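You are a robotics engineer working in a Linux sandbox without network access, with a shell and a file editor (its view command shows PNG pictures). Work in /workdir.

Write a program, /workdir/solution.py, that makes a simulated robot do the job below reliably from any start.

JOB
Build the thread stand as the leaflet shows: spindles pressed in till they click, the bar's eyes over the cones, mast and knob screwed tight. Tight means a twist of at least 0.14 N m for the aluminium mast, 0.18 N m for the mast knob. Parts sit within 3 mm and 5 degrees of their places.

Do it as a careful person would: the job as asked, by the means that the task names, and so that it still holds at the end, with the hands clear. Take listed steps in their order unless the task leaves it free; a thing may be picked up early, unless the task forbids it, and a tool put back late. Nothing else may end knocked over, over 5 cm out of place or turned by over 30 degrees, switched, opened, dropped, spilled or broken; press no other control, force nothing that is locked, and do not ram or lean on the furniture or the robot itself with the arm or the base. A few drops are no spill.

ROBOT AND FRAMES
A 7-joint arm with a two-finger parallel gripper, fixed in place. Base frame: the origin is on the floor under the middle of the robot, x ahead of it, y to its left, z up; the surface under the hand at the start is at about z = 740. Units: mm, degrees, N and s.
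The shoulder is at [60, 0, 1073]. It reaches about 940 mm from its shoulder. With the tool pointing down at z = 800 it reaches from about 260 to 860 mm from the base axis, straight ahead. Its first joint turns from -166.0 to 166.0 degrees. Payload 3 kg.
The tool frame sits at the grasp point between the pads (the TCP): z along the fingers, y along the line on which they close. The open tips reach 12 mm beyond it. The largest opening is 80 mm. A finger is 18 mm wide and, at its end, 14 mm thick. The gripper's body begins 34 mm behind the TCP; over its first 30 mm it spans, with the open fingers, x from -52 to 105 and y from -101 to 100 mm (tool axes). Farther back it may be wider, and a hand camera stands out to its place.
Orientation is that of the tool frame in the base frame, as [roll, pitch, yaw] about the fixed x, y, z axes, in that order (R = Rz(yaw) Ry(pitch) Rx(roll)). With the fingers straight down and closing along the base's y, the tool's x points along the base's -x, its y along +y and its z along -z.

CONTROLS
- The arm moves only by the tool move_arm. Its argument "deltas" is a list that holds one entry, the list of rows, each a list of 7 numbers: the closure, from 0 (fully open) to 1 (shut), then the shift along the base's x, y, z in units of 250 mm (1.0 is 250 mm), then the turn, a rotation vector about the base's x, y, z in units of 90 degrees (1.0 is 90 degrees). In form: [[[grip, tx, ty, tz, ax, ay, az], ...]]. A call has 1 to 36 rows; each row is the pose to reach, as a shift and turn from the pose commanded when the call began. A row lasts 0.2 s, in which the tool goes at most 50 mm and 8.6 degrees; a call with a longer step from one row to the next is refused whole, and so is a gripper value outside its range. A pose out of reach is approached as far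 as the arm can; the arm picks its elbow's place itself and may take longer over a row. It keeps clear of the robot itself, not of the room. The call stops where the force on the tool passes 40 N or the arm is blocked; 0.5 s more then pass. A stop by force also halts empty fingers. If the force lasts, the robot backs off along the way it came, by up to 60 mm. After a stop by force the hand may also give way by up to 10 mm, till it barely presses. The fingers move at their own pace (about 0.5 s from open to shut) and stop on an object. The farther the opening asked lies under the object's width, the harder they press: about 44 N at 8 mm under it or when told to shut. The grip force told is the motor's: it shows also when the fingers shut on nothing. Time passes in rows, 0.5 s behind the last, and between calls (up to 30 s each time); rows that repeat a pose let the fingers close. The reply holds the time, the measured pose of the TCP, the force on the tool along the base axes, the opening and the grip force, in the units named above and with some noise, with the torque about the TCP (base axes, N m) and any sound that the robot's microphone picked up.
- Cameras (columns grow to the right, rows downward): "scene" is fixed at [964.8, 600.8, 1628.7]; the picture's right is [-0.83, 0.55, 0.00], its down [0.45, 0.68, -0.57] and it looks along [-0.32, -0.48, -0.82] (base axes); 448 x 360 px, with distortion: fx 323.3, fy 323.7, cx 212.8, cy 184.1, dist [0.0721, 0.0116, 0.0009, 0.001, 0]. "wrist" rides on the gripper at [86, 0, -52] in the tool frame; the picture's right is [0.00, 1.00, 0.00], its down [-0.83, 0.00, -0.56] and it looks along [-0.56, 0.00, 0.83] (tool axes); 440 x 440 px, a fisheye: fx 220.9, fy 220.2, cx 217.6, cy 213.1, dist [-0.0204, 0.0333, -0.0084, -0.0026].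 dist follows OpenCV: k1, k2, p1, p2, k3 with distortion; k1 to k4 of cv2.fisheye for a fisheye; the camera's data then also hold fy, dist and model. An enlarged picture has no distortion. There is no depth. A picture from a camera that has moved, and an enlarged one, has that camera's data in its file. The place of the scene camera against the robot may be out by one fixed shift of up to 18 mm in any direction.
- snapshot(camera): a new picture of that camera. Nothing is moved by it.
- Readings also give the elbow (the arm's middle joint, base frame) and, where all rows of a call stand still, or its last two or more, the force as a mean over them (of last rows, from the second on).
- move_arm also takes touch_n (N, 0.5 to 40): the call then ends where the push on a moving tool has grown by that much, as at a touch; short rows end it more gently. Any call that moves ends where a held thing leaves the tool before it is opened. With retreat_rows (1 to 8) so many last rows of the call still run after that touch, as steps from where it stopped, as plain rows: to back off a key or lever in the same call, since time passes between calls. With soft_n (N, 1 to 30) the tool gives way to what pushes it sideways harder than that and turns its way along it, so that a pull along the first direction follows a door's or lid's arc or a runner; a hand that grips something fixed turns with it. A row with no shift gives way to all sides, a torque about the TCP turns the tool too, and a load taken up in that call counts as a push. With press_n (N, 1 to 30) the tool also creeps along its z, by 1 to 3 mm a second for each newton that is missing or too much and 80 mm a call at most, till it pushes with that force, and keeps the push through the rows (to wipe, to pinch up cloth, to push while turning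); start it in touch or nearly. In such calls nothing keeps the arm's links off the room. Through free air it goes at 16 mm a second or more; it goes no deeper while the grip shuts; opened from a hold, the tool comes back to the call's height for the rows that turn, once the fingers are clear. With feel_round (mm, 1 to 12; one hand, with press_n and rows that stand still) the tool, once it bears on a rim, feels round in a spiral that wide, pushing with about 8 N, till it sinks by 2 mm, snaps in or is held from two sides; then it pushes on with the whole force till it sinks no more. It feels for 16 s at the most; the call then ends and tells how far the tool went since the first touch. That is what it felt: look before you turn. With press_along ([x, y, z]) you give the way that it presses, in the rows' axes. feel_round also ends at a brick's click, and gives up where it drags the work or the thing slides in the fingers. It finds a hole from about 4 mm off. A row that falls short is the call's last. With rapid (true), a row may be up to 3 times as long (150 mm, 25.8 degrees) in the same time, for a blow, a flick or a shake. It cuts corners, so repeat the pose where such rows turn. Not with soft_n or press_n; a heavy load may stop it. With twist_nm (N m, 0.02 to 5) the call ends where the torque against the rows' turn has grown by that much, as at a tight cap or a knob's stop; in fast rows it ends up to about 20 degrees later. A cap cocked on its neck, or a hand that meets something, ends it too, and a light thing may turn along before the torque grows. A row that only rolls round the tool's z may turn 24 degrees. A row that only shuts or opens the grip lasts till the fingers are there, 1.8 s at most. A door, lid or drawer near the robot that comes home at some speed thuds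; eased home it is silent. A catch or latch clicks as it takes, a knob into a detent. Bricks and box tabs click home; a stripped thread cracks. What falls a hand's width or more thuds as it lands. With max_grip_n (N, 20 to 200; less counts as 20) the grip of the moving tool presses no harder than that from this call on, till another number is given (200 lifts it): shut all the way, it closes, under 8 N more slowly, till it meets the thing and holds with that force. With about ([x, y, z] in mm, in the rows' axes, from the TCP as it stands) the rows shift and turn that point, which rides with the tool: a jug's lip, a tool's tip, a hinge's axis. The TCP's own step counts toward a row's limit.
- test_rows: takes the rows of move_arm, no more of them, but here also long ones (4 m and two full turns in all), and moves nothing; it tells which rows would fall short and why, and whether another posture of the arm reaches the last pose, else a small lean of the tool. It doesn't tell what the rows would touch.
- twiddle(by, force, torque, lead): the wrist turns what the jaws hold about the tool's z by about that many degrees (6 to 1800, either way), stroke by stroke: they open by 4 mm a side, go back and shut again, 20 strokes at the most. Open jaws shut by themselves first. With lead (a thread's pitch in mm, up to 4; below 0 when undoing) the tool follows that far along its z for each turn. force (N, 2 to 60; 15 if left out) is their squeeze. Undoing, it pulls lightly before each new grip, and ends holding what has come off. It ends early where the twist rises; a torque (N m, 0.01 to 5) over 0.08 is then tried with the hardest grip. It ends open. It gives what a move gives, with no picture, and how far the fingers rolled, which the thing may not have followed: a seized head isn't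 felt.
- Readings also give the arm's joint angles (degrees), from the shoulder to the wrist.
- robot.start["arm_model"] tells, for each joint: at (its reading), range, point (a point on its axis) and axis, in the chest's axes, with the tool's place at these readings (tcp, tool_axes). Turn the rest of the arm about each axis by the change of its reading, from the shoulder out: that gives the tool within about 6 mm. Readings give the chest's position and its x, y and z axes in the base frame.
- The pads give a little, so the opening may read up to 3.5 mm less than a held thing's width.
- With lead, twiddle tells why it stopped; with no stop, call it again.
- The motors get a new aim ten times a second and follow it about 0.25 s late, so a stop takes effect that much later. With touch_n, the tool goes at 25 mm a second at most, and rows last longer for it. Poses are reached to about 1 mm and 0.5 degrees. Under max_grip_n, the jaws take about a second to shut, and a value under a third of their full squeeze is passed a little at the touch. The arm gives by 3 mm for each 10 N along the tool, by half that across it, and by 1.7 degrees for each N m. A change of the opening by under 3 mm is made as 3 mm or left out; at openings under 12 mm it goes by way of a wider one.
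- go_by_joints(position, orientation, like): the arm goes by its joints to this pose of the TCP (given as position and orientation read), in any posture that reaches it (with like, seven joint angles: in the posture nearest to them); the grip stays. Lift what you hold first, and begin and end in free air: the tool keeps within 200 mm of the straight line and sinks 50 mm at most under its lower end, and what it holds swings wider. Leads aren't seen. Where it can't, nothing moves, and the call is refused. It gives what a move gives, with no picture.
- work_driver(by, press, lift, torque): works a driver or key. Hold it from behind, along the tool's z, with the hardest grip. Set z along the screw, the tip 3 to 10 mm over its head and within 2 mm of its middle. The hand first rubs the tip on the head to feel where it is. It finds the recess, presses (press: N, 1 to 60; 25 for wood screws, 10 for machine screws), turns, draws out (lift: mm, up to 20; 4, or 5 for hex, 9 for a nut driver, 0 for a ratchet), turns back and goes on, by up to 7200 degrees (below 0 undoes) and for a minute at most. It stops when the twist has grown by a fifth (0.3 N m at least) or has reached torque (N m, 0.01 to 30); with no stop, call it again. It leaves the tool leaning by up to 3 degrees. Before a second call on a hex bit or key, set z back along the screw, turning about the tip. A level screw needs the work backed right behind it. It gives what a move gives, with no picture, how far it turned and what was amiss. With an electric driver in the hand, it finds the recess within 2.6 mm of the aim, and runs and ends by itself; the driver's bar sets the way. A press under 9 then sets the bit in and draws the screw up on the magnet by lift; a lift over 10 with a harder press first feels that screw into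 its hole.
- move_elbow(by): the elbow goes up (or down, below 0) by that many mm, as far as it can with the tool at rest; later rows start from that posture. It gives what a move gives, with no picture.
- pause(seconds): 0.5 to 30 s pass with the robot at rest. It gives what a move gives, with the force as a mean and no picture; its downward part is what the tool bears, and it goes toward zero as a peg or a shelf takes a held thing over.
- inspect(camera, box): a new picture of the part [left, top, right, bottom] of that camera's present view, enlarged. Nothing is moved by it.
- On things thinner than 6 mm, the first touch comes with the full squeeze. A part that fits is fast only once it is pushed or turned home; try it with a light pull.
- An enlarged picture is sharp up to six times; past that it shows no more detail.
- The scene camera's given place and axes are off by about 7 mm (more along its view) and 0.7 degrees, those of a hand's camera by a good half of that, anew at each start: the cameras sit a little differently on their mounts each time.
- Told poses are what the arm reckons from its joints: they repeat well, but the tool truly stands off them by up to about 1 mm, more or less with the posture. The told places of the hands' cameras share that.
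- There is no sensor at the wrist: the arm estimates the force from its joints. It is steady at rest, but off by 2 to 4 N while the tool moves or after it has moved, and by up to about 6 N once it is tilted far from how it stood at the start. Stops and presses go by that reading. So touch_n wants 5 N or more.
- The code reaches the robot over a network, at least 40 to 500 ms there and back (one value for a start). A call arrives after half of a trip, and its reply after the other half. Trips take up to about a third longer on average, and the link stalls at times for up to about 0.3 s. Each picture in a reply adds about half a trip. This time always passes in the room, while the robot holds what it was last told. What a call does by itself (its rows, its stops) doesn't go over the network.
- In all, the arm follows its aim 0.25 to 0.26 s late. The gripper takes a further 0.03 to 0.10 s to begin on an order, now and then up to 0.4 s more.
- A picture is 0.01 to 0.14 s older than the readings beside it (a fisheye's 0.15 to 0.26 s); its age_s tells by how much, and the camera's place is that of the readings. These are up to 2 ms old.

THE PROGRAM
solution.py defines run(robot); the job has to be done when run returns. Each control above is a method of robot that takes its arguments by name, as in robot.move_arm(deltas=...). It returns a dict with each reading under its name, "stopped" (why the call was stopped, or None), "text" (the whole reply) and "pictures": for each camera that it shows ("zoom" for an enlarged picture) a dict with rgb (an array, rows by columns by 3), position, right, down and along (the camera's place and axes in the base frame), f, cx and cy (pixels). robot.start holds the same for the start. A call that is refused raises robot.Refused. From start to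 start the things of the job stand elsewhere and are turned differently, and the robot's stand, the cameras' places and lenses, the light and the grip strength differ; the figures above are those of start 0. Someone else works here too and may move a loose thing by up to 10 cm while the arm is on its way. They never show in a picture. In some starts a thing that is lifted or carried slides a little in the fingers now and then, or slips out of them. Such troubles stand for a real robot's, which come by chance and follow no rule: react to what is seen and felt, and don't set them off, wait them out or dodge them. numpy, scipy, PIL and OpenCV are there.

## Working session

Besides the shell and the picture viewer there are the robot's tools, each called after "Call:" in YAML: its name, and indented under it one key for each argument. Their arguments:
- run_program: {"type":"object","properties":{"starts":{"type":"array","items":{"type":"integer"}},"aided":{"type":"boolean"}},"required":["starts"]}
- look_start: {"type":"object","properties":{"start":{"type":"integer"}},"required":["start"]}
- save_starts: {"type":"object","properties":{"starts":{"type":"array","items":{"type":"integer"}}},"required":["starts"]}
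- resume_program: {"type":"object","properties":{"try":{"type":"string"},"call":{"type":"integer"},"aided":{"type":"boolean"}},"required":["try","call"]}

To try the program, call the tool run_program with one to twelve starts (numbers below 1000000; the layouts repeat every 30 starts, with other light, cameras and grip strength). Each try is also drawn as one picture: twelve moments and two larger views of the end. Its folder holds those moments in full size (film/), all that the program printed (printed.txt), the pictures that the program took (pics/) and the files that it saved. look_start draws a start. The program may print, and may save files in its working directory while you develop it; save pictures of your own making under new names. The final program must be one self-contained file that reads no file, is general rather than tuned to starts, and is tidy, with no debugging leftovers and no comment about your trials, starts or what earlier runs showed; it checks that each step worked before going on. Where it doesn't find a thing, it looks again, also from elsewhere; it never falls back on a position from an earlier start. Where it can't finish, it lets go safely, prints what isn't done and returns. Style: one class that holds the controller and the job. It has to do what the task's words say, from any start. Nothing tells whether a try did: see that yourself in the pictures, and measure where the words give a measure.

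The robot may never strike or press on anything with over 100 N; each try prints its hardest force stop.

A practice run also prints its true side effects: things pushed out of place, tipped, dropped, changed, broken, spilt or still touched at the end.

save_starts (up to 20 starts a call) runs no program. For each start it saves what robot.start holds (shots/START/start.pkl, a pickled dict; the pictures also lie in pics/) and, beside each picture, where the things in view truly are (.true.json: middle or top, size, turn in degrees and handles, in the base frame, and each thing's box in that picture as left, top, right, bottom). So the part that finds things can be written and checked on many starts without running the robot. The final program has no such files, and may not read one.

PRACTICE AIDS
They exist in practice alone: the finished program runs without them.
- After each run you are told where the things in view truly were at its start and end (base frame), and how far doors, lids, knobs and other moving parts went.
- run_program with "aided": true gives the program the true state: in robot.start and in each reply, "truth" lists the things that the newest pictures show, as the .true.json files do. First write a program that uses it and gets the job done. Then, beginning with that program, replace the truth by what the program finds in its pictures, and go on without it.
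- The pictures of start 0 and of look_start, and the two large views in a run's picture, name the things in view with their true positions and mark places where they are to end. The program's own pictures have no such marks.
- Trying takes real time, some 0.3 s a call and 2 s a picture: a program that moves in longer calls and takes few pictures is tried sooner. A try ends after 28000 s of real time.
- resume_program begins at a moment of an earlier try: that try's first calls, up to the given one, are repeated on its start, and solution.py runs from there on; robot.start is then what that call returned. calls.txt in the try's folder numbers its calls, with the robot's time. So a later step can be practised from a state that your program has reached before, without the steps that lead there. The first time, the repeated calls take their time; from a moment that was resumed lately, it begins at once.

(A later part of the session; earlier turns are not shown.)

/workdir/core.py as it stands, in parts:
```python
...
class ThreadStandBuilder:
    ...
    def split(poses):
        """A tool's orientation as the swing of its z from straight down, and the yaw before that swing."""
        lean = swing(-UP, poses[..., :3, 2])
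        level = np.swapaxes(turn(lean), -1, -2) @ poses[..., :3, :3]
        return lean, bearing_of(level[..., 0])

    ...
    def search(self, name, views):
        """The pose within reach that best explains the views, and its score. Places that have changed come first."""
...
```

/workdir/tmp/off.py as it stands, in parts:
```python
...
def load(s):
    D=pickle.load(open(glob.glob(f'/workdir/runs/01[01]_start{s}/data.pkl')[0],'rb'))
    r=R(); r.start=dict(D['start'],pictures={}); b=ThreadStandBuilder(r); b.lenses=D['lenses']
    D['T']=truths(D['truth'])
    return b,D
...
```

```bash
cd /workdir && tail -90 runs/031_start16/full.txt | cut -c1-330
```

```text
  #258 move_arm  p[273.6, 649.8, 805.7] d[ 0.2 -0.6  0.4] F[-1.0, -0.5, 0.0] T[-0.08, -0.17, 0.09] w43.2 g0.1 q[ 62  45  12  94 -12  43   8]
  #259 go_by_joints {'position': [273.48240186259807, 650.24708202156, 805.3867305534327], 'like': [71.79052545582162, 43.97636594829427, 2.8315420853042493e-15, 94.11615408170992, 0.007883664498872796, 41.9638141390957, 1.5679213727963641], 'orientation': [-179.9999725848491, -0.049999996672055305, -109.76283093162209]} p[273.4
  #260 inspect
[728s cpu 62] refine knob True [0.94, 0.92, 0.88] at [273.74 650.38 747.9 ] tilt 0.0 yaw 0.2 err [ 0.74 -0.62 -0.1 ] true yaw -54.0
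  #261 move_arm  p[273.6, 650.5, 794.5] d[-0.1  0.1 -0.4] F[-0.5, -0.6, 0.5] T[0.08, 0.06, 0.05] w43.2 g0.0 q[72 45 -1 94  1 41  1]
  #262 move_arm {'touch_n': 10} p[273.4, 650.7, 754.9] d[-0.3  0.3  0. ] F[-1.3, -1.2, 0.2] T[0.17, 0.1, 0.12] w43.2 g0.0 q[72 50  0 92  1 38  1]
  #263 move_arm  p[273.3, 650.8, 755.1] d[-0.4  0.3  0.2] F[-1.36, -1.27, 0.15] T[0.19, 0.09, 0.12] w29.2 g31.3 q[72 50  0 92  1 38  1]
  #264 move_arm {'touch_n': 12} p[273.5, 650.5, 805.2] d[-0.2  0.   0.3] F[-0.8, 0.0, -0.6] T[0.03, -0.17, -0.1] w29.2 g30.9 q[72 44  0 94  0 42  1]
  #265 move_arm  p[401.7, 548.5, 970.8] d[ 0.2 -0.5 -0.3] F[-1.8, -1.1, -0.7] T[0.08, -0.29, -0.03] w29.2 g31.0 q[ 64  23  -7 103   3  55   1]
  #266 move_arm  p[525.7, 582.3, 993.8] d[-0.2 -0.2 -0.4] F[-1.3, -1.8, -0.9] T[0.25, -0.05, -0.18] w29.2 g31.1 q[56 41 -8 70  5 69  1]
  #267 inspect
[746s cpu 62] refine foot True [0.58] at [525.56 582.68 757.5 ] tilt 0.0 yaw 62.9 err [-0.44  0.68  0.5 ] true yaw 63.0
  #268 inspect
       seen 0.35 1 1 [-0.08  0.16  0.16] [-0.01  0.25 -0.  ]
[746s cpu 62] check_hold knob shift [0. 0. 0.] turn [0. 0. 0.] score 0.14 at [525.55 582.14 986.6 ] tilt 0.2 yaw -132.2 err [ 0.55 -0.86 -0.4 ] true yaw -76.0
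[746s cpu 62] lower knob [525.73 582.86 966.7 ] (array([ 0., -0.,  0.]), np.float64(-132.1363632844743)) foot at [525.56 582.68 757.5 ] tilt 0.0 yaw 62.9 err [-0.44  0.68  0.5 ] true yaw 63.0
  #269 move_arm  p[525.7, 582.7, 975.9] d[-0.  -0.2  0.7] F[-0.6, -1.6, -0.3] T[0.1, 0.16, 0.06] w29.2 g31.3 q[56 42 -8 71  5 67  1]
  #270 move_arm {'touch_n': 10} p[526.6, 582.5, 966.2] d[ 0.9 -0.4  3.5] F[-0.5, -2.3, 5.0] T[0.04, -0.02, -0.07] w29.2 g31.1 q[56 42 -7 72  5 66  1]
  #271 twiddle {'by': np.float64(635.47379623909), 'force': 20, 'torque': 0.25, 'lead': 1.0} p[526.2, 581.8, 965.5] d[0. 0. 0.] F[-0.43, -1.24, -0.58] T[0.17, 0.28, 0.01] w45.4 g0.1 q[56 42 -7 73  5 65 97] fingers rolled: 636.0 strokes: 5
  #272 twiddle {'by': np.float64(635.47379623909), 'force': 20, 'torque': 0.25, 'lead': 1.0} p[526.3, 581.6, 965.3] d[0. 0. 0.] F[-1.29, -0.48, -0.83] T[0.19, -0.19, -0.15] w45.4 g0.1 q[44 42 10 73 -8 66 19] fingers rolled: 636.0 strokes: 5
  #273 twiddle {'by': np.float64(635.47379623909), 'force': 20, 'torque': 0.25, 'lead': 1.0} p[526.0, 581.5, 964.7] d[0. 0. 0.] F[-2.41, -1.49, 0.05] T[0.23, -0.16, -0.01] w45.0 g0.2 q[ 34  44  25  73 -19  66 -60] fingers rolled: 636.0 strokes: 6
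  #274 move_arm  p[526.0, 581.4, 964.8] d[ 0.  -0.1  0.1] F[-2.41, -1.44, 0.02] T[0.22, -0.15, -0.02] w42.1 g0.0 q[ 34  44  25  73 -19  66 -60]
  #275 move_arm  p[526.2, 581.1, 1015.1] d[ 0.2 -0.4  0.4] F[-0.7, -1.2, -0.9] T[0.13, -0.24, -0.08] w42.1 g0.1 q[ 34  42  26  70 -18  72 -61]
  #276 move_arm  p[535.4, 547.6, 1069.6] d[0.3 0.5 0.3] F[-1.6, -0.7, -1.0] T[0.04, 0.01, -0.04] w42.1 g0.0 q[ 33  36  24  70 -14  77 -49]
  #277 inspect
[900s cpu 63] refine bar True [0.73] at [526.17 581.8  941.18] tilt 0.0 yaw 63.3 err [ 0.17 -0.2   0.18] true yaw 63.0
  #278 move_arm  p[494.5, 562.9, 1069.4] d[ 0.2 -0.5 -0.1] F[0.0, -1.1, -1.2] T[0.17, -0.19, -0.07] w42.1 g0.0 q[42 31 14 76 -7 74 26]
  #279 inspect
[906s cpu 64] refine bar True [0.74, 0.76] at [526.1  582.03 940.84] tilt 0.0 yaw 63.3 err [ 0.1   0.03 -0.16] true yaw 63.0
[906s cpu 64] off_seat bar (np.float64(0.8547244358622248), np.float64(0.00011459347208369784), np.float64(0.39462851930694853))
[906s cpu 64] take knob point [ 0. -0. 15.] tilt 0.0 tool [525.56 582.68 961.  ] lean (array([ 0., -0.,  0.]), np.float64(-137.1363632844743))
  #280 move_arm  p[494.5, 562.9, 1069.4] d[ 0.2 -0.4 -0.1] F[-0.05, -1.08, -1.25] T[0.17, -0.18, -0.06] w42.1 g0.0 q[42 31 14 76 -7 74 26]
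  #281 move_arm  p[525.0, 582.6, 1011.2] d[-0.6 -0.1  0.2] F[-2.0, -1.2, -0.3] T[0.08, -0.19, 0.12] w42.1 g0.1 q[ 42  41  15  68 -10  72  13]
  #282 go_by_joints {'position': [525.4221673239408, 582.660170507919, 1011.05], 'like': [51.33239539881194, 40.36559598574183, -7.32128221180484e-15, 67.9395111329069, 0.09113034431694748, 71.73959296893614, 8.476683715991634], 'orientation': [179.92497929200542, -0.04996871769914595, -137.15237060037146]} p[525.1, 583.0, 1011.
  #283 move_arm  p[525.4, 582.9, 1001.1] d[-0.2  0.2  0.1] F[-1.6, -1.4, 0.7] T[0.07, -0.28, 0.04] w42.1 g0.0 q[51 40  1 69 -1 70  9]
  #284 move_arm {'touch_n': 10} p[525.0, 583.1, 961.7] d[-0.6  0.4  0.7] F[-1.6, -0.5, -0.4] T[0.25, -0.22, -0.1] w42.1 g0.0 q[51 42  1 72 -1 66  9]
  #285 move_arm  p[526.4, 582.1, 960.8] d[ 1.  -0.7 -0.4] F[0.15, -0.69, -0.33] T[0.09, -0.26, -0.11] w28.4 g31.0 q[50 42  1 72 -1 65  9]
  #286 twiddle {'by': 1800, 'force': 20, 'torque': 0.25, 'lead': 1.0} p[526.2, 581.9, 960.5] d[0. 0. 0.] F[-1.46, -1.21, -0.36] T[0.18, -0.22, -0.09] w44.6 g0.1 q[49 42  3 72 -2 66 24] fingers rolled: 232.0 strokes: 4 stopped: the twist at the wrist rose to the torque asked for
  #287 move_arm {'twist_nm': 0.6} p[526.2, 581.9, 960.5] d[0. 0. 0.] F[-1.48, -1.15, -0.38] T[0.17, -0.21, -0.09] w44.6 g0.1 q[49 42  3 72 -2 66 24]
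  #288 move_arm {'twist_nm': 0.6} p[526.2, 581.9, 960.5] d[0. 0. 0.] F[-1.2, -1.6, 0.2] T[0.21, 0.03, -0.07] w44.6 g0.0 q[49 42  3 72 -2 66 26]
  #289 move_arm {'twist_nm': 0.6} p[526.4, 581.8, 960.5] d[ 0.2 -0.1  0. ] F[-1.0, -1.1, -0.3] T[0.14, 0.1, 0.08] w44.6 g0.0 q[49 42  3 72 -2 66 28]
  #290 move_arm {'twist_nm': 0.6} p[526.5, 581.7, 960.5] d[ 0.2 -0.2  0. ] F[-0.7, -0.9, 0.0] T[0.23, 0.02, 0.1] w44.6 g0.0 q[50 42  2 72 -2 66 30]
  #291 move_arm {'twist_nm': 0.6} p[526.5, 581.7, 960.5] d[ 0.2 -0.1  0. ] F[-0.5, -1.2, -0.2] T[0.23, -0.06, 0.17] w44.6 g0.1 q[50 42  2 72 -2 66 32]
  #292 move_arm  p[526.5, 581.7, 960.6] d[ 0.1 -0.1  0.1] F[-0.71, -0.89, -0.2] T[0.2, -0.08, 0.19] w28.8 g31.3 q[50 42  2 72 -2 66 32]
  #293 move_arm {'twist_nm': 0.6} p[526.3, 581.9, 960.6] d[-0.1  0.1  0.1] F[-0.7, -1.1, -0.1] T[0.15, -0.11, 0.41] w29.2 g31.1 q[50 42  2 72 -1 66 34]
  #294 move_arm {'twist_nm': 0.6} p[526.3, 581.8, 960.6] d[-0.  -0.   0.1] F[-0.9, -0.7, -0.4] T[0.26, -0.04, 0.35] w29.2 g30.6 q[50 42  2 72 -1 66 35]
  #295 move_arm {'twist_nm': 0.6} p[526.3, 581.9, 960.6] d[-0.   0.1  0.1] F[-1.1, -1.0, 0.3] T[0.11, -0.04, 0.22] w29.2 g30.7 q[50 42  1 72 -1 66 37]
  #296 move_arm {'twist_nm': 0.6} p[526.3, 581.9, 960.6] d[-0.   0.1  0. ] F[-1.4, -1.3, 0.5] T[-0.03, -0.23, 0.3] w29.2 g31.1 q[50 42  1 72 -1 66 38]
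  #297 move_arm {'twist_nm': 0.6} p[526.3, 581.9, 960.6] d[-0.  0.  0.] F[-0.8, -0.2, -0.3] T[0.05, -0.16, 0.34] w29.2 g31.3 q[51 42  1 72 -1 66 39]
  #298 move_arm {'twist_nm': 0.6} p[526.3, 581.9, 960.6] d[-0.  0.  0.] F[-0.6, -0.8, -0.2] T[0.21, 0.1, 0.26] w29.2 g30.8 q[51 42  1 72  0 66 40]
  #299 move_arm {'twist_nm': 0.6} p[526.3, 581.9, 960.6] d[-0.  0.  0.] F[-0.9, -1.4, -0.1] T[0.21, -0.02, 0.17] w29.2 g31.6 q[51 42  0 72  0 66 41]
  #300 move_arm {'twist_nm': 0.6} p[526.4, 581.8, 960.6] d[ 0.1 -0.1  0. ] F[-0.6, -1.2, 0.4] T[0.09, 0.02, 0.07] w29.2 g31.3 q[51 42  0 72  0 66 42]
  #301 move_arm {'twist_nm': 0.6} p[526.3, 581.8, 960.6] d[-0.  -0.1  0. ] F[-0.1, -0.9, 0.2] T[0.2, -0.03, 0.05] w29.2 g30.8 q[51 42  0 72  0 66 44]
  #302 move_arm {'twist_nm': 0.6} p[526.4, 581.8, 960.6] d[ 0.1 -0.   0. ] F[-0.2, -1.8, 0.4] T[0.08, -0.05, 0.03] w28.8 g30.5 q[51 42  0 72  0 66 45]
  #303 move_arm {'twist_nm': 0.6} p[526.4, 581.8, 960.6] d[ 0.1 -0.   0. ] F[0.3, -1.2, 0.4] T[0.1, 0.08, 0.03] w28.8 g30.7 q[52 42  0 72  0 66 46]
  #304 move_arm {'twist_nm': 0.6} p[526.4, 581.8, 960.6] d[ 0. -0.  0.] F[0.3, -1.0, 0.5] T[0.13, 0.11, 0.15] w28.8 g31.1 q[52 42  0 72  0 66 47]
  #305 move_arm {'twist_nm': 0.6} p[526.4, 581.8, 960.6] d[ 0. -0.  0.] F[0.4, -0.9, 0.1] T[0.04, 0.2, -0.04] w28.4 g31.0 q[52 42 -1 72  0 66 48]
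  #306 move_arm {'twist_nm': 0.6} p[526.5, 581.8, 960.6] d[ 0.1 -0.   0. ] F[0.9, -0.5, 0.1] T[0.27, 0.22, 0.15] w28.4 g31.5 q[52 42 -1 72  1 66 50]
  #307 move_arm {'twist_nm': 0.6} p[526.5, 581.8, 960.7] d[ 0.1 -0.   0.1] F[0.8, -0.8, 0.0] T[-0.02, 0.28, -0.01] w28.4 g30.5 q[52 42 -1 72  1 66 50]
  #308 move_arm {'twist_nm': 0.6} p[526.5, 581.8, 960.7] d[ 0.1 -0.   0.1] F[0.7, -0.5, 0.0] T[0.05, 0.26, 0.08] w28.4 g31.2 q[52 42 -1 72  1 66 51]
  #309 move_arm {'twist_nm': 0.6} p[526.5, 581.8, 960.7] d[ 0.1 -0.   0.1] F[0.3, -0.1, -0.3] T[0.15, 0.12, 0.2] w28.4 g31.2 q[52 42 -1 72  1 66 53]
  #310 move_arm {'twist_nm': 0.6} p[526.5, 581.8, 960.7] d[ 0. -0.  0.] F[0.2, -0.4, 0.0] T[0.13, -0.08, 0.39] w28.4 g31.1 q[52 42 -2 72  1 66 54]
  #311 move_arm {'twist_nm': 0.6} p[526.5, 581.8, 960.7] d[ 0. -0.  0.] F[0.3, -0.7, -0.1] T[0.03, -0.1, 0.23] w28.4 g31.3 q[52 42 -2 72  1 66 54]
  #312 move_arm {'twist_nm': 0.6} p[526.5, 581.9, 960.7] d[0.  0.1 0. ] F[-0.1, -1.1, -0.3] T[0.07, 0.18, 0.28] w28.4 g30.7 q[52 42 -2 72  2 66 56]
  #313 move_arm {'twist_nm': 0.6} p[526.4, 581.8, 960.7] d[-0.1 -0.   0. ] F[0.2, -0.6, -0.1] T[0.3, -0.08, 0.47] w28.4 g30.8 q[53 42 -2 72  2 66 57]
  #314 move_arm {'twist_nm': 0.6} p[526.4, 581.8, 960.7] d[-0.1 -0.   0. ] F[0.7, -0.5, -0.6] T[0.36, 0.02, 0.28] w28.4 g30.5 q[53 42 -2 72  2 66 58]
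  #315 move_arm {'twist_nm': 0.6} p[526.4, 581.8, 960.7] d[-0. -0.  0.] F[0.6, -0.8, -0.4] T[0.1, 0.17, 0.5] w28.4 g31.4 q[53 42 -2 72  2 66 59]
  #316 move_arm {'twist_nm': 0.6} p[526.4, 581.8, 960.7] d[-0. -0.  0.] F[0.7, -1.3, -0.1] T[0.11, 0.14, 0.52] w28.4 g30.9 q[53 42 -3 72  2 66 60]
  #317 move_arm  p[526.5, 581.7, 960.7] d[ 0.1 -0.1  0. ] F[0.83, -1.17, -0.21] T[0.02, 0.21, -0.05] w42.5 g0.0 q[53 42 -3 72  2 66 61]
  #318 move_arm  p[526.4, 581.8, 1010.4] d[-0.  -0.  -0.3] F[-1.1, -1.2, -0.9] T[0.18, 0.05, -0.06] w42.5 g0.1 q[53 40 -3 68  2 72 61]
  #319 move_arm  p[486.5, 583.4, 1083.3] d[-0.4  0.7 -0.7] F[-1.1, -1.0, -1.5] T[0.08, 0.04, 0.07] w42.5 g0.1 q[54 33 -1 69  0 78 54]
  #320 inspect
[992s cpu 65] refine knob True [0.84] at [525.18 582.37 953.71] tilt 0.0 yaw -0.1 err [-0.82  0.37  0.71] true yaw -82.0
  #321 move_arm  p[525.4, 543.6, 1084.8] d[ 0.2 -0.1  0.1] F[-1.2, -0.4, -1.2] T[0.23, -0.05, 0.07] w42.5 g0.1 q[ 41  32  12  72  -7  77 -37]
  #322 inspect
[998s cpu 66] refine knob True [0.85, 0.76] at [525.56 582.34 953.16] tilt 0.0 yaw -0.0 err [-0.44  0.34  0.16] true yaw -82.0
[998s cpu 66] off_seat knob (np.float64(0.36972888633735035), np.float64(0.00011459665254114654), np.float64(-0.0))
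  #323 move_arm  p[525.4, 544.9, 1070.2] d[-0.2 -1.   0.9] F[-1.6, -0.6, -1.3] T[0.24, -0.07, -0.02] w42.5 g0.0 q[ 41  32  12  73  -7  75 -37]
  #324 inspect
[1002s cpu 66] refine bar True [0.68] at [524.97 582.37 941.41] tilt 0.0 yaw 58.3 err [-0.03 -0.63  0.41] true yaw 58.0
  #325 move_arm  p[488.3, 582.4, 1069.9] d[0.2 0.  0.1] F[-1.7, -0.5, -1.3] T[0.03, -0.19, -0.03] w42.5 g0.0 q[53 33  1 71 -1 76 54]
  #326 inspect
[1008s cpu 67] refine bar True [0.67, 0.76] at [524.88 582.49 941.06] tilt 0.0 yaw 58.3 err [-0.12 -0.51  0.06] true yaw 58.0
[1008s cpu 67] off_seat bar (np.float64(0.7086686327892924), np.float64(0.00011459665254114654), np.float64(-4.5233916272006525))
  #327 move_arm  p[453.4, 526.6, 1081.4] d[ 0.3 -0.4  0. ] F[0.3, -0.8, -2.4] T[0.39, 0.04, 0.01] w42.5 g0.1 q[ 43  12  11 106  -5  49 -35]
  #328 move_arm  p[421.1, 475.6, 1092.1] d[ 0.7  0.1 -0.1] F[-0.7, -0.2, -2.1] T[0.14, -0.06, -0.02] w42.5 g0.1 q[  38   -3   14  128   -3   28 -121]
  #329 move_arm  p[400.9, 444.0, 1099.0] d[0.5 0.1 0.2] F[-1.1, -1.3, -0.8] T[0.27, 0.0, 0.06] w42.5 g0.1 q[  44  -11    8  140   -3   17 -173]
  #330 inspect
Not done: bar.
[1020s cpu 67] END 525 MB
```

```bash
cd /workdir/tmp && cat y1.py && python3 y1.py ../runs/031_start16 0 | tail -40; cat ../runs/031_start16/printed.txt | tail -30 | cut -c1-600; ls ../runs/031_start16
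```

```text
import sys,pickle
d=pickle.load(open(f'../runs/{sys.argv[1]}/log.pkl','rb'))
for s in d['saved']:
    t={x['name']:x for x in s['truth']}
    keys=[k for k in t if any(w in k for w in ('mast','knob','bar','foot'))]
    if s['n']>int(sys.argv[2]): print(s['n'],s['what'],s['name'],{k[:14]:(t[k]['yaw'],t[k]['centre'][2]) for k in keys})
141 refine first holder {'oblong iron fo': (63.0, 757.0), 'thread guide b': (136.0, 760.0), 'aluminium mast': (118.0, 858.0), 'mast knob': (-54.0, 748.0), 'mast board': (136.0, 754.0)}
143 refine second holder {'oblong iron fo': (63.0, 757.0), 'thread guide b': (136.0, 760.0), 'aluminium mast': (118.0, 858.0), 'mast knob': (-54.0, 748.0)}
145 refine second holder {'oblong iron fo': (63.0, 757.0), 'thread guide b': (136.0, 760.0), 'aluminium mast': (118.0, 858.0), 'mast knob': (-54.0, 748.0)}
149 refine second holder {'oblong iron fo': (63.0, 757.0), 'thread guide b': (136.0, 760.0), 'aluminium mast': (118.0, 858.0), 'mast knob': (-54.0, 748.0)}
157 refine foot {'oblong iron fo': (63.0, 757.0), 'thread guide b': (136.0, 760.0), 'aluminium mast': (118.0, 858.0), 'mast knob': (-54.0, 748.0), 'mast board': (136.0, 754.0)}
158 hold second holder {'oblong iron fo': (63.0, 757.0), 'thread guide b': (136.0, 760.0), 'aluminium mast': (118.0, 858.0), 'mast knob': (-54.0, 748.0), 'mast board': (136.0, 754.0)}
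166 refine second holder {'oblong iron fo': (63.0, 757.0), 'thread guide b': (136.0, 760.0), 'aluminium mast': (118.0, 858.0), 'mast knob': (-54.0, 748.0), 'mast board': (136.0, 754.0)}
169 refine second holder {'oblong iron fo': (63.0, 757.0), 'thread guide b': (136.0, 760.0), 'aluminium mast': (118.0, 858.0), 'mast knob': (-54.0, 748.0), 'mast board': (136.0, 754.0)}
171 refine red cone {'oblong iron fo': (63.0, 757.0), 'thread guide b': (136.0, 760.0), 'aluminium mast': (118.0, 858.0), 'mast knob': (-54.0, 748.0)}
173 refine red cone {'oblong iron fo': (63.0, 757.0), 'thread guide b': (136.0, 760.0), 'aluminium mast': (118.0, 858.0), 'mast knob': (-54.0, 748.0)}
176 refine red cone {'oblong iron fo': (63.0, 757.0), 'thread guide b': (136.0, 760.0), 'aluminium mast': (118.0, 858.0), 'mast knob': (-54.0, 748.0)}
185 refine foot {'oblong iron fo': (63.0, 757.0), 'thread guide b': (136.0, 760.0), 'aluminium mast': (118.0, 858.0), 'mast knob': (-54.0, 748.0), 'mast board': (136.0, 754.0)}
187 hold red cone {'oblong iron fo': (63.0, 757.0), 'thread guide b': (136.0, 760.0), 'aluminium mast': (118.0, 858.0), 'mast knob': (-54.0, 748.0), 'mast board': (136.0, 754.0)}
194 refine red cone {'oblong iron fo': (63.0, 757.0), 'thread guide b': (136.0, 760.0), 'aluminium mast': (118.0, 858.0), 'mast knob': (-54.0, 748.0), 'mast board': (136.0, 754.0)}
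196 refine red cone {'oblong iron fo': (63.0, 757.0), 'thread guide b': (136.0, 760.0), 'aluminium mast': (118.0, 858.0), 'mast knob': (-54.0, 748.0), 'mast board': (136.0, 754.0)}
198 refine blue cone {'oblong iron fo': (63.0, 757.0), 'thread guide b': (136.0, 760.0), 'aluminium mast': (118.0, 858.0), 'mast knob': (-54.0, 748.0)}
200 refine blue cone {'oblong iron fo': (63.0, 757.0), 'thread guide b': (136.0, 760.0), 'aluminium mast': (118.0, 858.0), 'mast knob': (-54.0, 748.0)}
205 refine blue cone {'oblong iron fo': (63.0, 757.0), 'thread guide b': (136.0, 760.0), 'aluminium mast': (118.0, 858.0), 'mast knob': (-54.0, 748.0)}
212 refine foot {'oblong iron fo': (63.0, 757.0), 'thread guide b': (136.0, 760.0), 'aluminium mast': (118.0, 858.0), 'mast knob': (-54.0, 748.0), 'mast board': (136.0, 754.0)}
214 hold blue cone {'oblong iron fo': (63.0, 757.0), 'thread guide b': (136.0, 760.0), 'aluminium mast': (118.0, 858.0), 'mast knob': (-54.0, 748.0), 'mast board': (136.0, 754.0)}
221 refine blue cone {'oblong iron fo': (63.0, 757.0), 'thread guide b': (136.0, 760.0), 'aluminium mast': (118.0, 858.0), 'mast knob': (-54.0, 748.0), 'mast board': (136.0, 754.0)}
224 refine blue cone {'oblong iron fo': (63.0, 757.0), 'thread guide b': (136.0, 760.0), 'aluminium mast': (118.0, 858.0), 'mast knob': (-54.0, 748.0), 'mast board': (136.0, 754.0)}
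226 refine bar {'oblong iron fo': (63.0, 757.0), 'thread guide b': (136.0, 760.0), 'aluminium mast': (118.0, 858.0), 'mast knob': (-54.0, 748.0), 'mast board': (136.0, 754.0)}
228 refine bar {'oblong iron fo': (63.0, 757.0), 'thread guide b': (136.0, 760.0), 'aluminium mast': (118.0, 858.0), 'mast knob': (-54.0, 748.0), 'mast board': (136.0, 754.0)}
234 refine bar {'oblong iron fo': (63.0, 757.0), 'thread guide b': (136.0, 760.0), 'aluminium mast': (118.0, 858.0), 'mast knob': (-54.0, 748.0), 'mast board': (136.0, 754.0)}
242 refine foot {'oblong iron fo': (63.0, 757.0), 'thread guide b': (63.0, 983.0), 'aluminium mast': (118.0, 858.0), 'mast knob': (-54.0, 748.0), 'mast board': (136.0, 754.0)}
244 hold bar {'oblong iron fo': (63.0, 757.0), 'thread guide b': (63.0, 983.0), 'aluminium mast': (118.0, 858.0), 'mast knob': (-54.0, 748.0), 'mast board': (136.0, 754.0)}
250 refine bar {'oblong iron fo': (63.0, 757.0), 'thread guide b': (63.0, 941.0), 'aluminium mast': (118.0, 858.0), 'mast knob': (-54.0, 748.0), 'mast board': (136.0, 754.0)}
252 refine bar {'oblong iron fo': (63.0, 757.0), 'thread guide b': (63.0, 941.0), 'aluminium mast': (118.0, 858.0), 'mast knob': (-54.0, 748.0), 'mast board': (136.0, 754.0)}
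254 refine knob {'oblong iron fo': (63.0, 757.0), 'thread guide b': (63.0, 941.0), 'aluminium mast': (118.0, 858.0), 'mast knob': (-54.0, 748.0), 'mast board': (136.0, 754.0)}
256 refine knob {'oblong iron fo': (63.0, 757.0), 'thread guide b': (63.0, 941.0), 'aluminium mast': (118.0, 858.0), 'mast knob': (-54.0, 748.0), 'mast board': (136.0, 754.0)}
260 refine knob {'oblong iron fo': (63.0, 757.0), 'thread guide b': (63.0, 941.0), 'aluminium mast': (118.0, 858.0), 'mast knob': (-54.0, 748.0), 'mast board': (136.0, 754.0)}
267 refine foot {'oblong iron fo': (63.0, 757.0), 'thread guide b': (63.0, 941.0), 'aluminium mast': (118.0, 858.0), 'mast knob': (-76.0, 987.0), 'mast board': (136.0, 754.0)}
268 hold knob {'oblong iron fo': (63.0, 757.0), 'thread guide b': (63.0, 941.0), 'aluminium mast': (118.0, 858.0), 'mast knob': (-76.0, 987.0), 'mast board': (136.0, 754.0)}
277 refine bar {'oblong iron fo': (63.0, 757.0), 'thread guide b': (63.0, 941.0), 'aluminium mast': (118.0, 858.0), 'mast knob': (175.0, 954.0), 'mast board': (136.0, 754.0)}
279 refine bar {'oblong iron fo': (63.0, 757.0), 'thread guide b': (63.0, 941.0), 'aluminium mast': (118.0, 858.0), 'mast knob': (175.0, 954.0), 'mast board': (136.0, 754.0)}
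320 refine knob {'oblong iron fo': (63.0, 757.0), 'thread guide b': (58.0, 941.0), 'aluminium mast': (113.0, 858.0), 'mast knob': (-82.0, 953.0), 'mast board': (136.0, 754.0)}
322 refine knob {'oblong iron fo': (63.0, 757.0), 'thread guide b': (58.0, 941.0), 'aluminium mast': (113.0, 858.0), 'mast knob': (-82.0, 953.0), 'mast board': (136.0, 754.0)}
324 refine bar {'oblong iron fo': (63.0, 757.0), 'thread guide b': (58.0, 941.0), 'aluminium mast': (113.0, 858.0), 'mast knob': (-82.0, 953.0), 'mast board': (136.0, 754.0)}
326 refine bar {'oblong iron fo': (63.0, 757.0), 'thread guide b': (58.0, 941.0), 'aluminium mast': (113.0, 858.0), 'mast knob': (-82.0, 953.0), 'mast board': (136.0, 754.0)}
Not done: bar.
calls.txt
film
film.png
full.txt
log.pkl
pics
printed.txt
solution.py
```

```bash
cd /workdir && grep -n "twiddle\|twist_nm" runs/031_start16/full.txt | cut -c1-260 | head -60
```

```text
149:  #86 twiddle {'by': 1800, 'force': 20, 'torque': 0.21000000000000002, 'lead': 1.25} p[526.5, 581.4, 934.3] d[0. 0. 0.] F[-0.9, -0.7, -0.68] T[0.05, 0.24, -0.12] w37.4 g0.0 q[ 55  44  -5  73   5  63 102] fingers rolled: 940.0 strokes: 6
150:  #87 twiddle {'by': 1800, 'force': 20, 'torque': 0.21000000000000002, 'lead': 1.25} p[525.8, 581.6, 933.7] d[0. 0. 0.] F[-1.38, -1.4, -0.45] T[-0.01, 0.04, -0.09] w37.1 g0.0 q[43 45 11 73 -9 64 16] fingers rolled: 492.0 strokes: 5 stopped: the twist at th
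151:  #88 move_arm {'twist_nm': 0.6} p[525.8, 581.6, 933.7] d[0. 0. 0.] F[-1.31, -1.31, -0.46] T[-0.01, 0.05, -0.09] w37.1 g0.1 q[43 45 11 73 -9 64 16]
152:  #89 move_arm {'twist_nm': 0.6} p[525.8, 581.6, 933.6] d[ 0.   0.  -0.1] F[-1.7, -1.5, -0.4] T[0.13, 0.0, 0.03] w37.1 g0.0 q[44 45 11 73 -9 64 17]
153:  #90 move_arm {'twist_nm': 0.6} p[525.8, 581.6, 933.7] d[0. 0. 0.] F[-0.9, -1.5, -0.5] T[0.21, -0.23, -0.16] w37.1 g0.0 q[44 45 11 73 -8 64 19]
154:  #91 move_arm {'twist_nm': 0.6} p[525.8, 581.5, 933.5] d[ 0.  -0.1 -0.2] F[-1.7, -1.3, -0.3] T[0.21, -0.15, -0.24] w37.1 g0.0 q[44 44 10 73 -8 64 21]
155:  #92 move_arm {'twist_nm': 0.6} p[525.9, 581.4, 933.5] d[ 0.1 -0.2 -0.1] F[-1.5, -1.7, -0.5] T[-0.01, -0.07, -0.21] w37.1 g0.0 q[44 44 10 73 -8 64 23]
157:  #94 move_arm {'twist_nm': 0.6} p[525.7, 581.6, 933.5] d[-0.1  0.1 -0.1] F[-2.3, -1.4, -0.7] T[0.08, -0.06, 0.04] w23.8 g30.7 q[44 44 10 73 -7 64 25]
158:  #95 move_arm {'twist_nm': 0.6} p[525.7, 581.6, 933.5] d[-0.1  0.1 -0.1] F[-1.6, -1.6, -1.0] T[0.06, -0.02, -0.03] w23.8 g31.1 q[45 44  9 73 -7 63 27]
159:  #96 move_arm {'twist_nm': 0.6} p[525.7, 581.6, 933.5] d[-0.1  0.  -0.1] F[-1.7, -1.4, -0.6] T[0.11, -0.13, 0.09] w23.8 g31.3 q[45 44  9 73 -7 63 28]
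160:  #97 move_arm {'twist_nm': 0.6} p[525.6, 581.7, 933.5] d[-0.2  0.1 -0. ] F[-1.5, -1.5, -0.8] T[0.01, -0.02, 0.05] w23.8 g31.2 q[45 44  9 73 -7 63 29]
161:  #98 move_arm {'twist_nm': 0.6} p[525.6, 581.7, 933.5] d[-0.1  0.1 -0. ] F[-1.5, -1.9, -1.2] T[0.09, 0.23, 0.07] w23.4 g31.4 q[45 44  9 73 -7 63 30]
162:  #99 move_arm {'twist_nm': 0.6} p[525.6, 581.7, 933.5] d[-0.1  0.1 -0. ] F[-1.5, -1.1, -1.3] T[0.01, -0.07, 0.0] w23.4 g30.9 q[45 44  9 73 -6 63 31]
163:  #100 move_arm {'twist_nm': 0.6} p[525.6, 581.7, 933.5] d[-0.1  0.1 -0. ] F[-1.3, -1.1, -1.3] T[0.1, -0.01, 0.01] w23.4 g31.0 q[45 44  8 73 -6 63 32]
164:  #101 move_arm {'twist_nm': 0.6} p[525.6, 581.7, 933.5] d[-0.  0. -0.] F[-1.0, -0.7, -1.4] T[0.11, -0.12, 0.15] w23.4 g31.4 q[46 44  8 73 -6 63 33]
165:  #102 move_arm {'twist_nm': 0.6} p[525.6, 581.6, 933.5] d[-0.  -0.1 -0. ] F[-1.0, -0.4, -1.6] T[0.09, -0.16, -0.14] w23.4 g30.7 q[46 44  8 73 -6 63 35]
166:  #103 move_arm {'twist_nm': 0.6} p[525.6, 581.6, 933.5] d[-0.  -0.1 -0. ] F[-1.0, -0.5, -1.7] T[0.14, -0.24, 0.01] w23.0 g30.9 q[46 44  8 73 -6 63 36]
167:  #104 move_arm {'twist_nm': 0.6} p[525.7, 581.6, 933.5] d[ 0.1 -0.  -0. ] F[-1.0, 0.0, -1.7] T[-0.06, -0.17, -0.02] w23.0 g30.5 q[46 44  8 73 -6 63 37]
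168:  #105 move_arm {'twist_nm': 0.6} p[525.7, 581.7, 933.5] d[ 0.1  0.1 -0. ] F[-1.1, -0.4, -1.3] T[0.18, -0.15, -0.2] w23.0 g31.1 q[46 44  7 73 -6 63 38]
169:  #106 move_arm {'twist_nm': 0.6} p[525.6, 581.7, 933.5] d[-0.1  0.1 -0. ] F[-1.4, -0.7, -1.1] T[0.11, -0.06, -0.13] w23.0 g30.7 q[46 44  7 73 -5 63 39]
170:  #107 move_arm {'twist_nm': 0.6} p[525.6, 581.7, 933.5] d[-0.  0. -0.] F[-1.2, -0.8, -1.3] T[-0.04, 0.01, 0.11] w23.0 g31.0 q[46 44  7 73 -5 63 40]
171:  #108 move_arm {'twist_nm': 0.6} p[525.6, 581.7, 933.5] d[-0.  0. -0.] F[-0.8, -1.0, -1.6] T[0.11, 0.03, 0.26] w23.0 g31.4 q[46 44  7 73 -5 63 41]
406:  #271 twiddle {'by': np.float64(635.47379623909), 'force': 20, 'torque': 0.25, 'lead': 1.0} p[526.2, 581.8, 965.5] d[0. 0. 0.] F[-0.43, -1.24, -0.58] T[0.17, 0.28, 0.01] w45.4 g0.1 q[56 42 -7 73  5 65 97] fingers rolled: 636.0 strokes: 5
407:  #272 twiddle {'by': np.float64(635.47379623909), 'force': 20, 'torque': 0.25, 'lead': 1.0} p[526.3, 581.6, 965.3] d[0. 0. 0.] F[-1.29, -0.48, -0.83] T[0.19, -0.19, -0.15] w45.4 g0.1 q[44 42 10 73 -8 66 19] fingers rolled: 636.0 strokes: 5
408:  #273 twiddle {'by': np.float64(635.47379623909), 'force': 20, 'torque': 0.25, 'lead': 1.0} p[526.0, 581.5, 964.7] d[0. 0. 0.] F[-2.41, -1.49, 0.05] T[0.23, -0.16, -0.01] w45.0 g0.2 q[ 34  44  25  73 -19  66 -60] fingers rolled: 636.0 strokes: 6
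425:  #286 twiddle {'by': 1800, 'force': 20, 'torque': 0.25, 'lead': 1.0} p[526.2, 581.9, 960.5] d[0. 0. 0.] F[-1.46, -1.21, -0.36] T[0.18, -0.22, -0.09] w44.6 g0.1 q[49 42  3 72 -2 66 24] fingers rolled: 232.0 strokes: 4 stopped: the twist at the wrist rose t
426:  #287 move_arm {'twist_nm': 0.6} p[526.2, 581.9, 960.5] d[0. 0. 0.] F[-1.48, -1.15, -0.38] T[0.17, -0.21, -0.09] w44.6 g0.1 q[49 42  3 72 -2 66 24]
427:  #288 move_arm {'twist_nm': 0.6} p[526.2, 581.9, 960.5] d[0. 0. 0.] F[-1.2, -1.6, 0.2] T[0.21, 0.03, -0.07] w44.6 g0.0 q[49 42  3 72 -2 66 26]
428:  #289 move_arm {'twist_nm': 0.6} p[526.4, 581.8, 960.5] d[ 0.2 -0.1  0. ] F[-1.0, -1.1, -0.3] T[0.14, 0.1, 0.08] w44.6 g0.0 q[49 42  3 72 -2 66 28]
429:  #290 move_arm {'twist_nm': 0.6} p[526.5, 581.7, 960.5] d[ 0.2 -0.2  0. ] F[-0.7, -0.9, 0.0] T[0.23, 0.02, 0.1] w44.6 g0.0 q[50 42  2 72 -2 66 30]
430:  #291 move_arm {'twist_nm': 0.6} p[526.5, 581.7, 960.5] d[ 0.2 -0.1  0. ] F[-0.5, -1.2, -0.2] T[0.23, -0.06, 0.17] w44.6 g0.1 q[50 42  2 72 -2 66 32]
432:  #293 move_arm {'twist_nm': 0.6} p[526.3, 581.9, 960.6] d[-0.1  0.1  0.1] F[-0.7, -1.1, -0.1] T[0.15, -0.11, 0.41] w29.2 g31.1 q[50 42  2 72 -1 66 34]
433:  #294 move_arm {'twist_nm': 0.6} p[526.3, 581.8, 960.6] d[-0.  -0.   0.1] F[-0.9, -0.7, -0.4] T[0.26, -0.04, 0.35] w29.2 g30.6 q[50 42  2 72 -1 66 35]
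434:  #295 move_arm {'twist_nm': 0.6} p[526.3, 581.9, 960.6] d[-0.   0.1  0.1] F[-1.1, -1.0, 0.3] T[0.11, -0.04, 0.22] w29.2 g30.7 q[50 42  1 72 -1 66 37]
435:  #296 move_arm {'twist_nm': 0.6} p[526.3, 581.9, 960.6] d[-0.   0.1  0. ] F[-1.4, -1.3, 0.5] T[-0.03, -0.23, 0.3] w29.2 g31.1 q[50 42  1 72 -1 66 38]
436:  #297 move_arm {'twist_nm': 0.6} p[526.3, 581.9, 960.6] d[-0.  0.  0.] F[-0.8, -0.2, -0.3] T[0.05, -0.16, 0.34] w29.2 g31.3 q[51 42  1 72 -1 66 39]
437:  #298 move_arm {'twist_nm': 0.6} p[526.3, 581.9, 960.6] d[-0.  0.  0.] F[-0.6, -0.8, -0.2] T[0.21, 0.1, 0.26] w29.2 g30.8 q[51 42  1 72  0 66 40]
438:  #299 move_arm {'twist_nm': 0.6} p[526.3, 581.9, 960.6] d[-0.  0.  0.] F[-0.9, -1.4, -0.1] T[0.21, -0.02, 0.17] w29.2 g31.6 q[51 42  0 72  0 66 41]
439:  #300 move_arm {'twist_nm': 0.6} p[526.4, 581.8, 960.6] d[ 0.1 -0.1  0. ] F[-0.6, -1.2, 0.4] T[0.09, 0.02, 0.07] w29.2 g31.3 q[51 42  0 72  0 66 42]
440:  #301 move_arm {'twist_nm': 0.6} p[526.3, 581.8, 960.6] d[-0.  -0.1  0. ] F[-0.1, -0.9, 0.2] T[0.2, -0.03, 0.05] w29.2 g30.8 q[51 42  0 72  0 66 44]
441:  #302 move_arm {'twist_nm': 0.6} p[526.4, 581.8, 960.6] d[ 0.1 -0.   0. ] F[-0.2, -1.8, 0.4] T[0.08, -0.05, 0.03] w28.8 g30.5 q[51 42  0 72  0 66 45]
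442:  #303 move_arm {'twist_nm': 0.6} p[526.4, 581.8, 960.6] d[ 0.1 -0.   0. ] F[0.3, -1.2, 0.4] T[0.1, 0.08, 0.03] w28.8 g30.7 q[52 42  0 72  0 66 46]
443:  #304 move_arm {'twist_nm': 0.6} p[526.4, 581.8, 960.6] d[ 0. -0.  0.] F[0.3, -1.0, 0.5] T[0.13, 0.11, 0.15] w28.8 g31.1 q[52 42  0 72  0 66 47]
444:  #305 move_arm {'twist_nm': 0.6} p[526.4, 581.8, 960.6] d[ 0. -0.  0.] F[0.4, -0.9, 0.1] T[0.04, 0.2, -0.04] w28.4 g31.0 q[52 42 -1 72  0 66 48]
445:  #306 move_arm {'twist_nm': 0.6} p[526.5, 581.8, 960.6] d[ 0.1 -0.   0. ] F[0.9, -0.5, 0.1] T[0.27, 0.22, 0.15] w28.4 g31.5 q[52 42 -1 72  1 66 50]
446:  #307 move_arm {'twist_nm': 0.6} p[526.5, 581.8, 960.7] d[ 0.1 -0.   0.1] F[0.8, -0.8, 0.0] T[-0.02, 0.28, -0.01] w28.4 g30.5 q[52 42 -1 72  1 66 50]
447:  #308 move_arm {'twist_nm': 0.6} p[526.5, 581.8, 960.7] d[ 0.1 -0.   0.1] F[0.7, -0.5, 0.0] T[0.05, 0.26, 0.08] w28.4 g31.2 q[52 42 -1 72  1 66 51]
448:  #309 move_arm {'twist_nm': 0.6} p[526.5, 581.8, 960.7] d[ 0.1 -0.   0.1] F[0.3, -0.1, -0.3] T[0.15, 0.12, 0.2] w28.4 g31.2 q[52 42 -1 72  1 66 53]
449:  #310 move_arm {'twist_nm': 0.6} p[526.5, 581.8, 960.7] d[ 0. -0.  0.] F[0.2, -0.4, 0.0] T[0.13, -0.08, 0.39] w28.4 g31.1 q[52 42 -2 72  1 66 54]
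450:  #311 move_arm {'twist_nm': 0.6} p[526.5, 581.8, 960.7] d[ 0. -0.  0.] F[0.3, -0.7, -0.1] T[0.03, -0.1, 0.23] w28.4 g31.3 q[52 42 -2 72  1 66 54]
451:  #312 move_arm {'twist_nm': 0.6} p[526.5, 581.9, 960.7] d[0.  0.1 0. ] F[-0.1, -1.1, -0.3] T[0.07, 0.18, 0.28] w28.4 g30.7 q[52 42 -2 72  2 66 56]
452:  #313 move_arm {'twist_nm': 0.6} p[526.4, 581.8, 960.7] d[-0.1 -0.   0. ] F[0.2, -0.6, -0.1] T[0.3, -0.08, 0.47] w28.4 g30.8 q[53 42 -2 72  2 66 57]
453:  #314 move_arm {'twist_nm': 0.6} p[526.4, 581.8, 960.7] d[-0.1 -0.   0. ] F[0.7, -0.5, -0.6] T[0.36, 0.02, 0.28] w28.4 g30.5 q[53 42 -2 72  2 66 58]
454:  #315 move_arm {'twist_nm': 0.6} p[526.4, 581.8, 960.7] d[-0. -0.  0.] F[0.6, -0.8, -0.4] T[0.1, 0.17, 0.5] w28.4 g31.4 q[53 42 -2 72  2 66 59]
455:  #316 move_arm {'twist_nm': 0.6} p[526.4, 581.8, 960.7] d[-0. -0.  0.] F[0.7, -1.3, -0.1] T[0.11, 0.14, 0.52] w28.4 g30.9 q[53 42 -3 72  2 66 60]
```

```bash
cd /workdir/tmp && cat > y2.py <<'E'
import sys,pickle,glob,re
for r in sorted(glob.glob('../runs/0[123]*_start*/log.pkl')):
    try: d=pickle.load(open(r,'rb'))
    except Exception as e: continue
    if 'saved' not in d: continue
    seq=[];kn=[];bar=[]
    for s in d['saved']:
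        if 'truth' not in s: continue
        t={x['name']:x for x in s['truth']}
        for k in t:
            if k.startswith('aluminium mast'):
                v=(t[k]['yaw'],t[k]['centre'][2])
                if not seq or seq[-1]!=v: seq.append(v)
            if k.startswith('mast knob'):
                v=(t[k]['yaw'],t[k]['centre'][2])
                if not kn or kn[-1]!=v: kn.append(v)
    g=''
    try:
        txt=open(r.replace('log.pkl','full.txt')).read()
    except: txt=open(r.replace('log.pkl','printed.txt')).read()
    gs=[float(x) for x in re.findall(r' g(\d\d\.\d)',txt)]
    print(r.split('/')[2], 'grip',max(gs) if gs else None,'mast',seq[-4:],'knob',kn[-3:])
E
python3 y2.py
```

```text
012_start0 grip 44.8 mast [(92.0, 844.0), (66.0, 895.0), (106.0, 758.0)] knob [(163.0, 748.0)]
013_start0 grip 44.6 mast [(56.0, 892.0), (21.0, 872.0), (124.0, 858.0), (99.0, 858.0)] knob [(94.0, 964.0), (-162.0, 953.0), (172.0, 953.0)]
014_start7 grip 36.6 mast [(157.0, 844.0), (130.0, 896.0), (130.0, 858.0)] knob [(89.0, 753.0), (21.0, 987.0), (-141.0, 953.0)]
014_start8 grip 23.6 mast [(89.0, 844.0), (48.0, 896.0), (48.0, 858.0)] knob [(69.0, 748.0), (32.0, 986.0), (34.0, 953.0)]
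015_start0 grip 44.7 mast [(92.0, 844.0), (71.0, 896.0), (71.0, 858.0)] knob [(163.0, 748.0), (135.0, 987.0), (138.0, 953.0)]
015_start1 grip 30.8 mast [(130.0, 844.0), (98.0, 896.0), (98.0, 858.0)] knob [(-150.0, 748.0), (-178.0, 987.0), (-175.0, 953.0)]
015_start2 grip 42.9 mast [(138.0, 844.0)] knob [(-177.0, 748.0), (-177.0, 772.0), (-177.0, 748.0)]
015_start5 grip 31.8 mast [(135.0, 844.0), (113.0, 895.0), (113.0, 858.0)] knob [(-66.0, 748.0), (-99.0, 987.0), (-98.0, 953.0)]
016_start12 grip 29.9 mast [(126.0, 844.0), (103.0, 896.0), (102.0, 858.0), (107.0, 858.0)] knob [(-135.0, 987.0), (-135.0, 959.0), (-126.0, 953.0)]
016_start19 grip 38.7 mast [(129.0, 844.0), (96.0, 895.0), (96.0, 858.0), (99.0, 858.0)] knob [(-89.0, 756.0), (-113.0, 987.0), (-115.0, 953.0)]
016_start6 grip 31.7 mast [(135.0, 844.0), (106.0, 896.0), (106.0, 858.0)] knob [(67.0, 748.0)]
020_start2 grip 42.9 mast [(138.0, 844.0), (106.0, 895.0), (106.0, 858.0)] knob [(154.0, 748.0), (165.0, 986.0), (168.0, 953.0)]
020_start3 grip 30.8 mast [(141.0, 844.0), (118.0, 895.0), (118.0, 858.0)] knob [(109.0, 748.0)]
020_start4 grip 40.5 mast [(118.0, 844.0), (87.0, 896.0), (86.0, 858.0)] knob [(28.0, 756.0), (-16.0, 748.0)]
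020_start6 grip 31.6 mast [(135.0, 844.0), (111.0, 896.0), (111.0, 858.0)] knob [(67.0, 748.0), (43.0, 986.0), (49.0, 953.0)]
021_start10 grip 26.6 mast [(96.0, 844.0)] knob [(-145.0, 748.0)]
021_start11 grip 30.6 mast [(138.0, 844.0), (105.0, 896.0), (105.0, 858.0)] knob [(-150.0, 748.0), (-175.0, 987.0), (-170.0, 953.0)]
022_start39 grip 45.6 mast [(90.0, 844.0)] knob [(176.0, 748.0)]
022_start40 grip 31.7 mast [(-144.0, 926.0), (-92.0, 921.0), (-139.0, 901.0), (-139.0, 926.0)] knob [(-145.0, 748.0)]
023_start13 grip 31.7 mast [(46.0, 755.0), (92.0, 920.0), (92.0, 858.0), (91.0, 858.0)] knob [(-50.0, 756.0), (-67.0, 987.0), (-86.0, 953.0)]
023_start14 grip 26.8 mast [(138.0, 844.0), (108.0, 896.0), (108.0, 858.0)] knob [(-103.0, 953.0), (-104.0, 953.0), (-107.0, 953.0)]
023_start15 grip 28.6 mast [(-26.0, 922.0), (-30.0, 933.0), (-1.0, 897.0), (-1.0, 858.0)] knob [(-173.0, 748.0), (152.0, 987.0), (156.0, 953.0)]
023_start16 grip 32.0 mast [(136.0, 844.0), (113.0, 895.0), (113.0, 858.0)] knob [(-54.0, 748.0)]
023_start17 grip 34.8 mast [(80.0, 844.0), (47.0, 896.0), (47.0, 921.0), (47.0, 858.0)] knob [(18.0, 748.0), (-2.0, 986.0), (-2.0, 953.0)]
023_start3 grip 30.6 mast [(141.0, 844.0), (113.0, 896.0), (112.0, 858.0)] knob [(109.0, 748.0), (92.0, 987.0), (94.0, 953.0)]
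030_start14 grip 26.5 mast [(108.0, 858.0)] knob [(49.0, 954.0), (-104.0, 953.0)]
031_start10 grip 26.8 mast [(96.0, 844.0), (70.0, 896.0), (70.0, 858.0)] knob [(-174.0, 987.0), (72.0, 954.0), (-170.0, 953.0)]
031_start11 grip 30.8 mast [(138.0, 844.0), (109.0, 896.0), (109.0, 858.0)] knob [(-152.0, 987.0), (100.0, 954.0), (-151.0, 953.0)]
031_start16 grip 31.6 mast [(136.0, 844.0), (113.0, 895.0), (118.0, 858.0), (113.0, 858.0)] knob [(-76.0, 987.0), (175.0, 954.0), (-82.0, 953.0)]
031_start18 grip 30.8 mast [(129.0, 844.0), (103.0, 896.0), (103.0, 858.0)] knob [(-60.0, 987.0), (-165.0, 954.0), (-60.0, 953.0)]
031_start4 grip 40.7 mast [(118.0, 844.0), (91.0, 896.0), (91.0, 858.0)] knob [(5.0, 986.0), (-108.0, 954.0), (5.0, 953.0)]
031_start9 grip 30.7 mast [(90.0, 844.0), (58.0, 895.0), (58.0, 858.0)] knob [(-177.0, 987.0), (79.0, 954.0), (-176.0, 953.0)]
```

```bash
cd /workdir/tmp && cat > y3.py <<'E'
import glob,re
for r in sorted(glob.glob('../runs/0[23]*_start*/full.txt')):
    L=[l for l in open(r) if l.startswith('  #')]
    def tz(l): return float(re.search(r'T\[[^,]*,[^,]*,([^\]]*)\]',l).group(1))
    out=[]
    i=0
    while i<len(L)-1:
        if 'twist_nm' in L[i] and 'twist_nm' not in L[i+1] and ' T[' in L[i+1]:
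            g0=float(re.search(r' g([\d.]+)',L[i]).group(1)); g1=float(re.search(r' g([\d.]+)',L[i+1]).group(1))
            w=float(re.search(r' w([\d.]+)',L[i]).group(1))
            j=i
            while 'twist_nm' in L[j-1]: j-=1
            out.append(f"{'OPEN' if g0>5 else 'shut'} w{w:.0f} g{max(g0,g1):.0f} n{i-j+1} d={tz(L[i])-tz(L[i+1]):+.2f}")
        i+=1
    print(r.split('/')[2],' | '.join(out))
E
python3 y3.py
```

```text
021_start10 
021_start11 shut w37 g30 n5 d=-0.01 | OPEN w24 g30 n3 d=+0.37 | shut w45 g30 n5 d=+0.02 | OPEN w28 g30 n4 d=+0.34
021_start9 
022_start39 shut w36 g44 n5 d=+0.00 | OPEN w23 g45 n3 d=+0.33
022_start40 
023_start13 shut w38 g31 n5 d=-0.03 | OPEN w24 g31 n2 d=+0.45 | shut w45 g30 n5 d=+0.00 | OPEN w29 g31 n36 d=+0.32
023_start14 shut w36 g26 n5 d=-0.01 | OPEN w23 g26 n15 d=+0.54 | shut w45 g27 n5 d=-0.01 | OPEN w28 g26 n21 d=+0.65 | shut w45 g26 n5 d=+0.01 | OPEN w28 g26 n13 d=+0.35 | shut w45 g26 n5 d=+0.00 | OPEN w28 g26 n18 d=+0.51 | shut w45 g26 n5 d=+0.00 | OPEN w29 g26 n27 d=+0.29 | shut w46 g26 n5 d=+0.00 | OPEN w29 g26 n2 d=+0.43 | shut w46 g26 n5 d=+0.00 | OPEN w29 g26 n2 d=+0.35
023_start15 shut w36 g28 n5 d=+0.00 | OPEN w23 g28 n19 d=+0.26 | shut w45 g28 n5 d=+0.00 | OPEN w28 g26 n18 d=+0.32
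023_start16 shut w36 g31 n5 d=-0.02 | OPEN w23 g31 n21 d=+0.23
023_start17 shut w37 g34 n5 d=+0.00 | OPEN w23 g34 n4 d=+0.30 | shut w44 g33 n5 d=-0.02 | OPEN w29 g34 n6 d=+0.49
023_start3 shut w37 g30 n5 d=-0.03 | OPEN w24 g30 n2 d=+0.42 | shut w45 g30 n5 d=-0.02 | OPEN w29 g30 n2 d=+0.39
030_start14 shut w45 g26 n5 d=+0.00 | OPEN w28 g26 n28 d=+0.59
031_start10 shut w37 g26 n5 d=-0.02 | OPEN w24 g27 n23 d=+0.27 | shut w45 g26 n5 d=+0.00 | OPEN w29 g26 n2 d=+0.24
031_start11 OPEN w23 g29 n5 d=+0.00 | OPEN w24 g30 n36 d=+0.19 | shut w45 g30 n5 d=+0.04 | OPEN w28 g28 n11 d=+0.41
031_start16 shut w37 g31 n5 d=-0.08 | OPEN w23 g31 n15 d=+0.19 | shut w45 g31 n5 d=-0.02 | OPEN w28 g31 n24 d=+0.57
031_start18 shut w36 g30 n5 d=+0.00 | OPEN w23 g30 n36 d=+0.06 | shut w45 g30 n5 d=-0.01 | OPEN w28 g30 n21 d=+0.45
031_start4 shut w38 g40 n5 d=+0.00 | OPEN w24 g40 n9 d=+0.38 | shut w46 g40 n5 d=-0.07 | OPEN w29 g40 n4 d=+0.47
031_start9 shut w37 g30 n5 d=-0.03 | OPEN w23 g30 n22 d=+0.41 | shut w45 g30 n5 d=+0.00 | OPEN w28 g29 n22 d=+0.47
```

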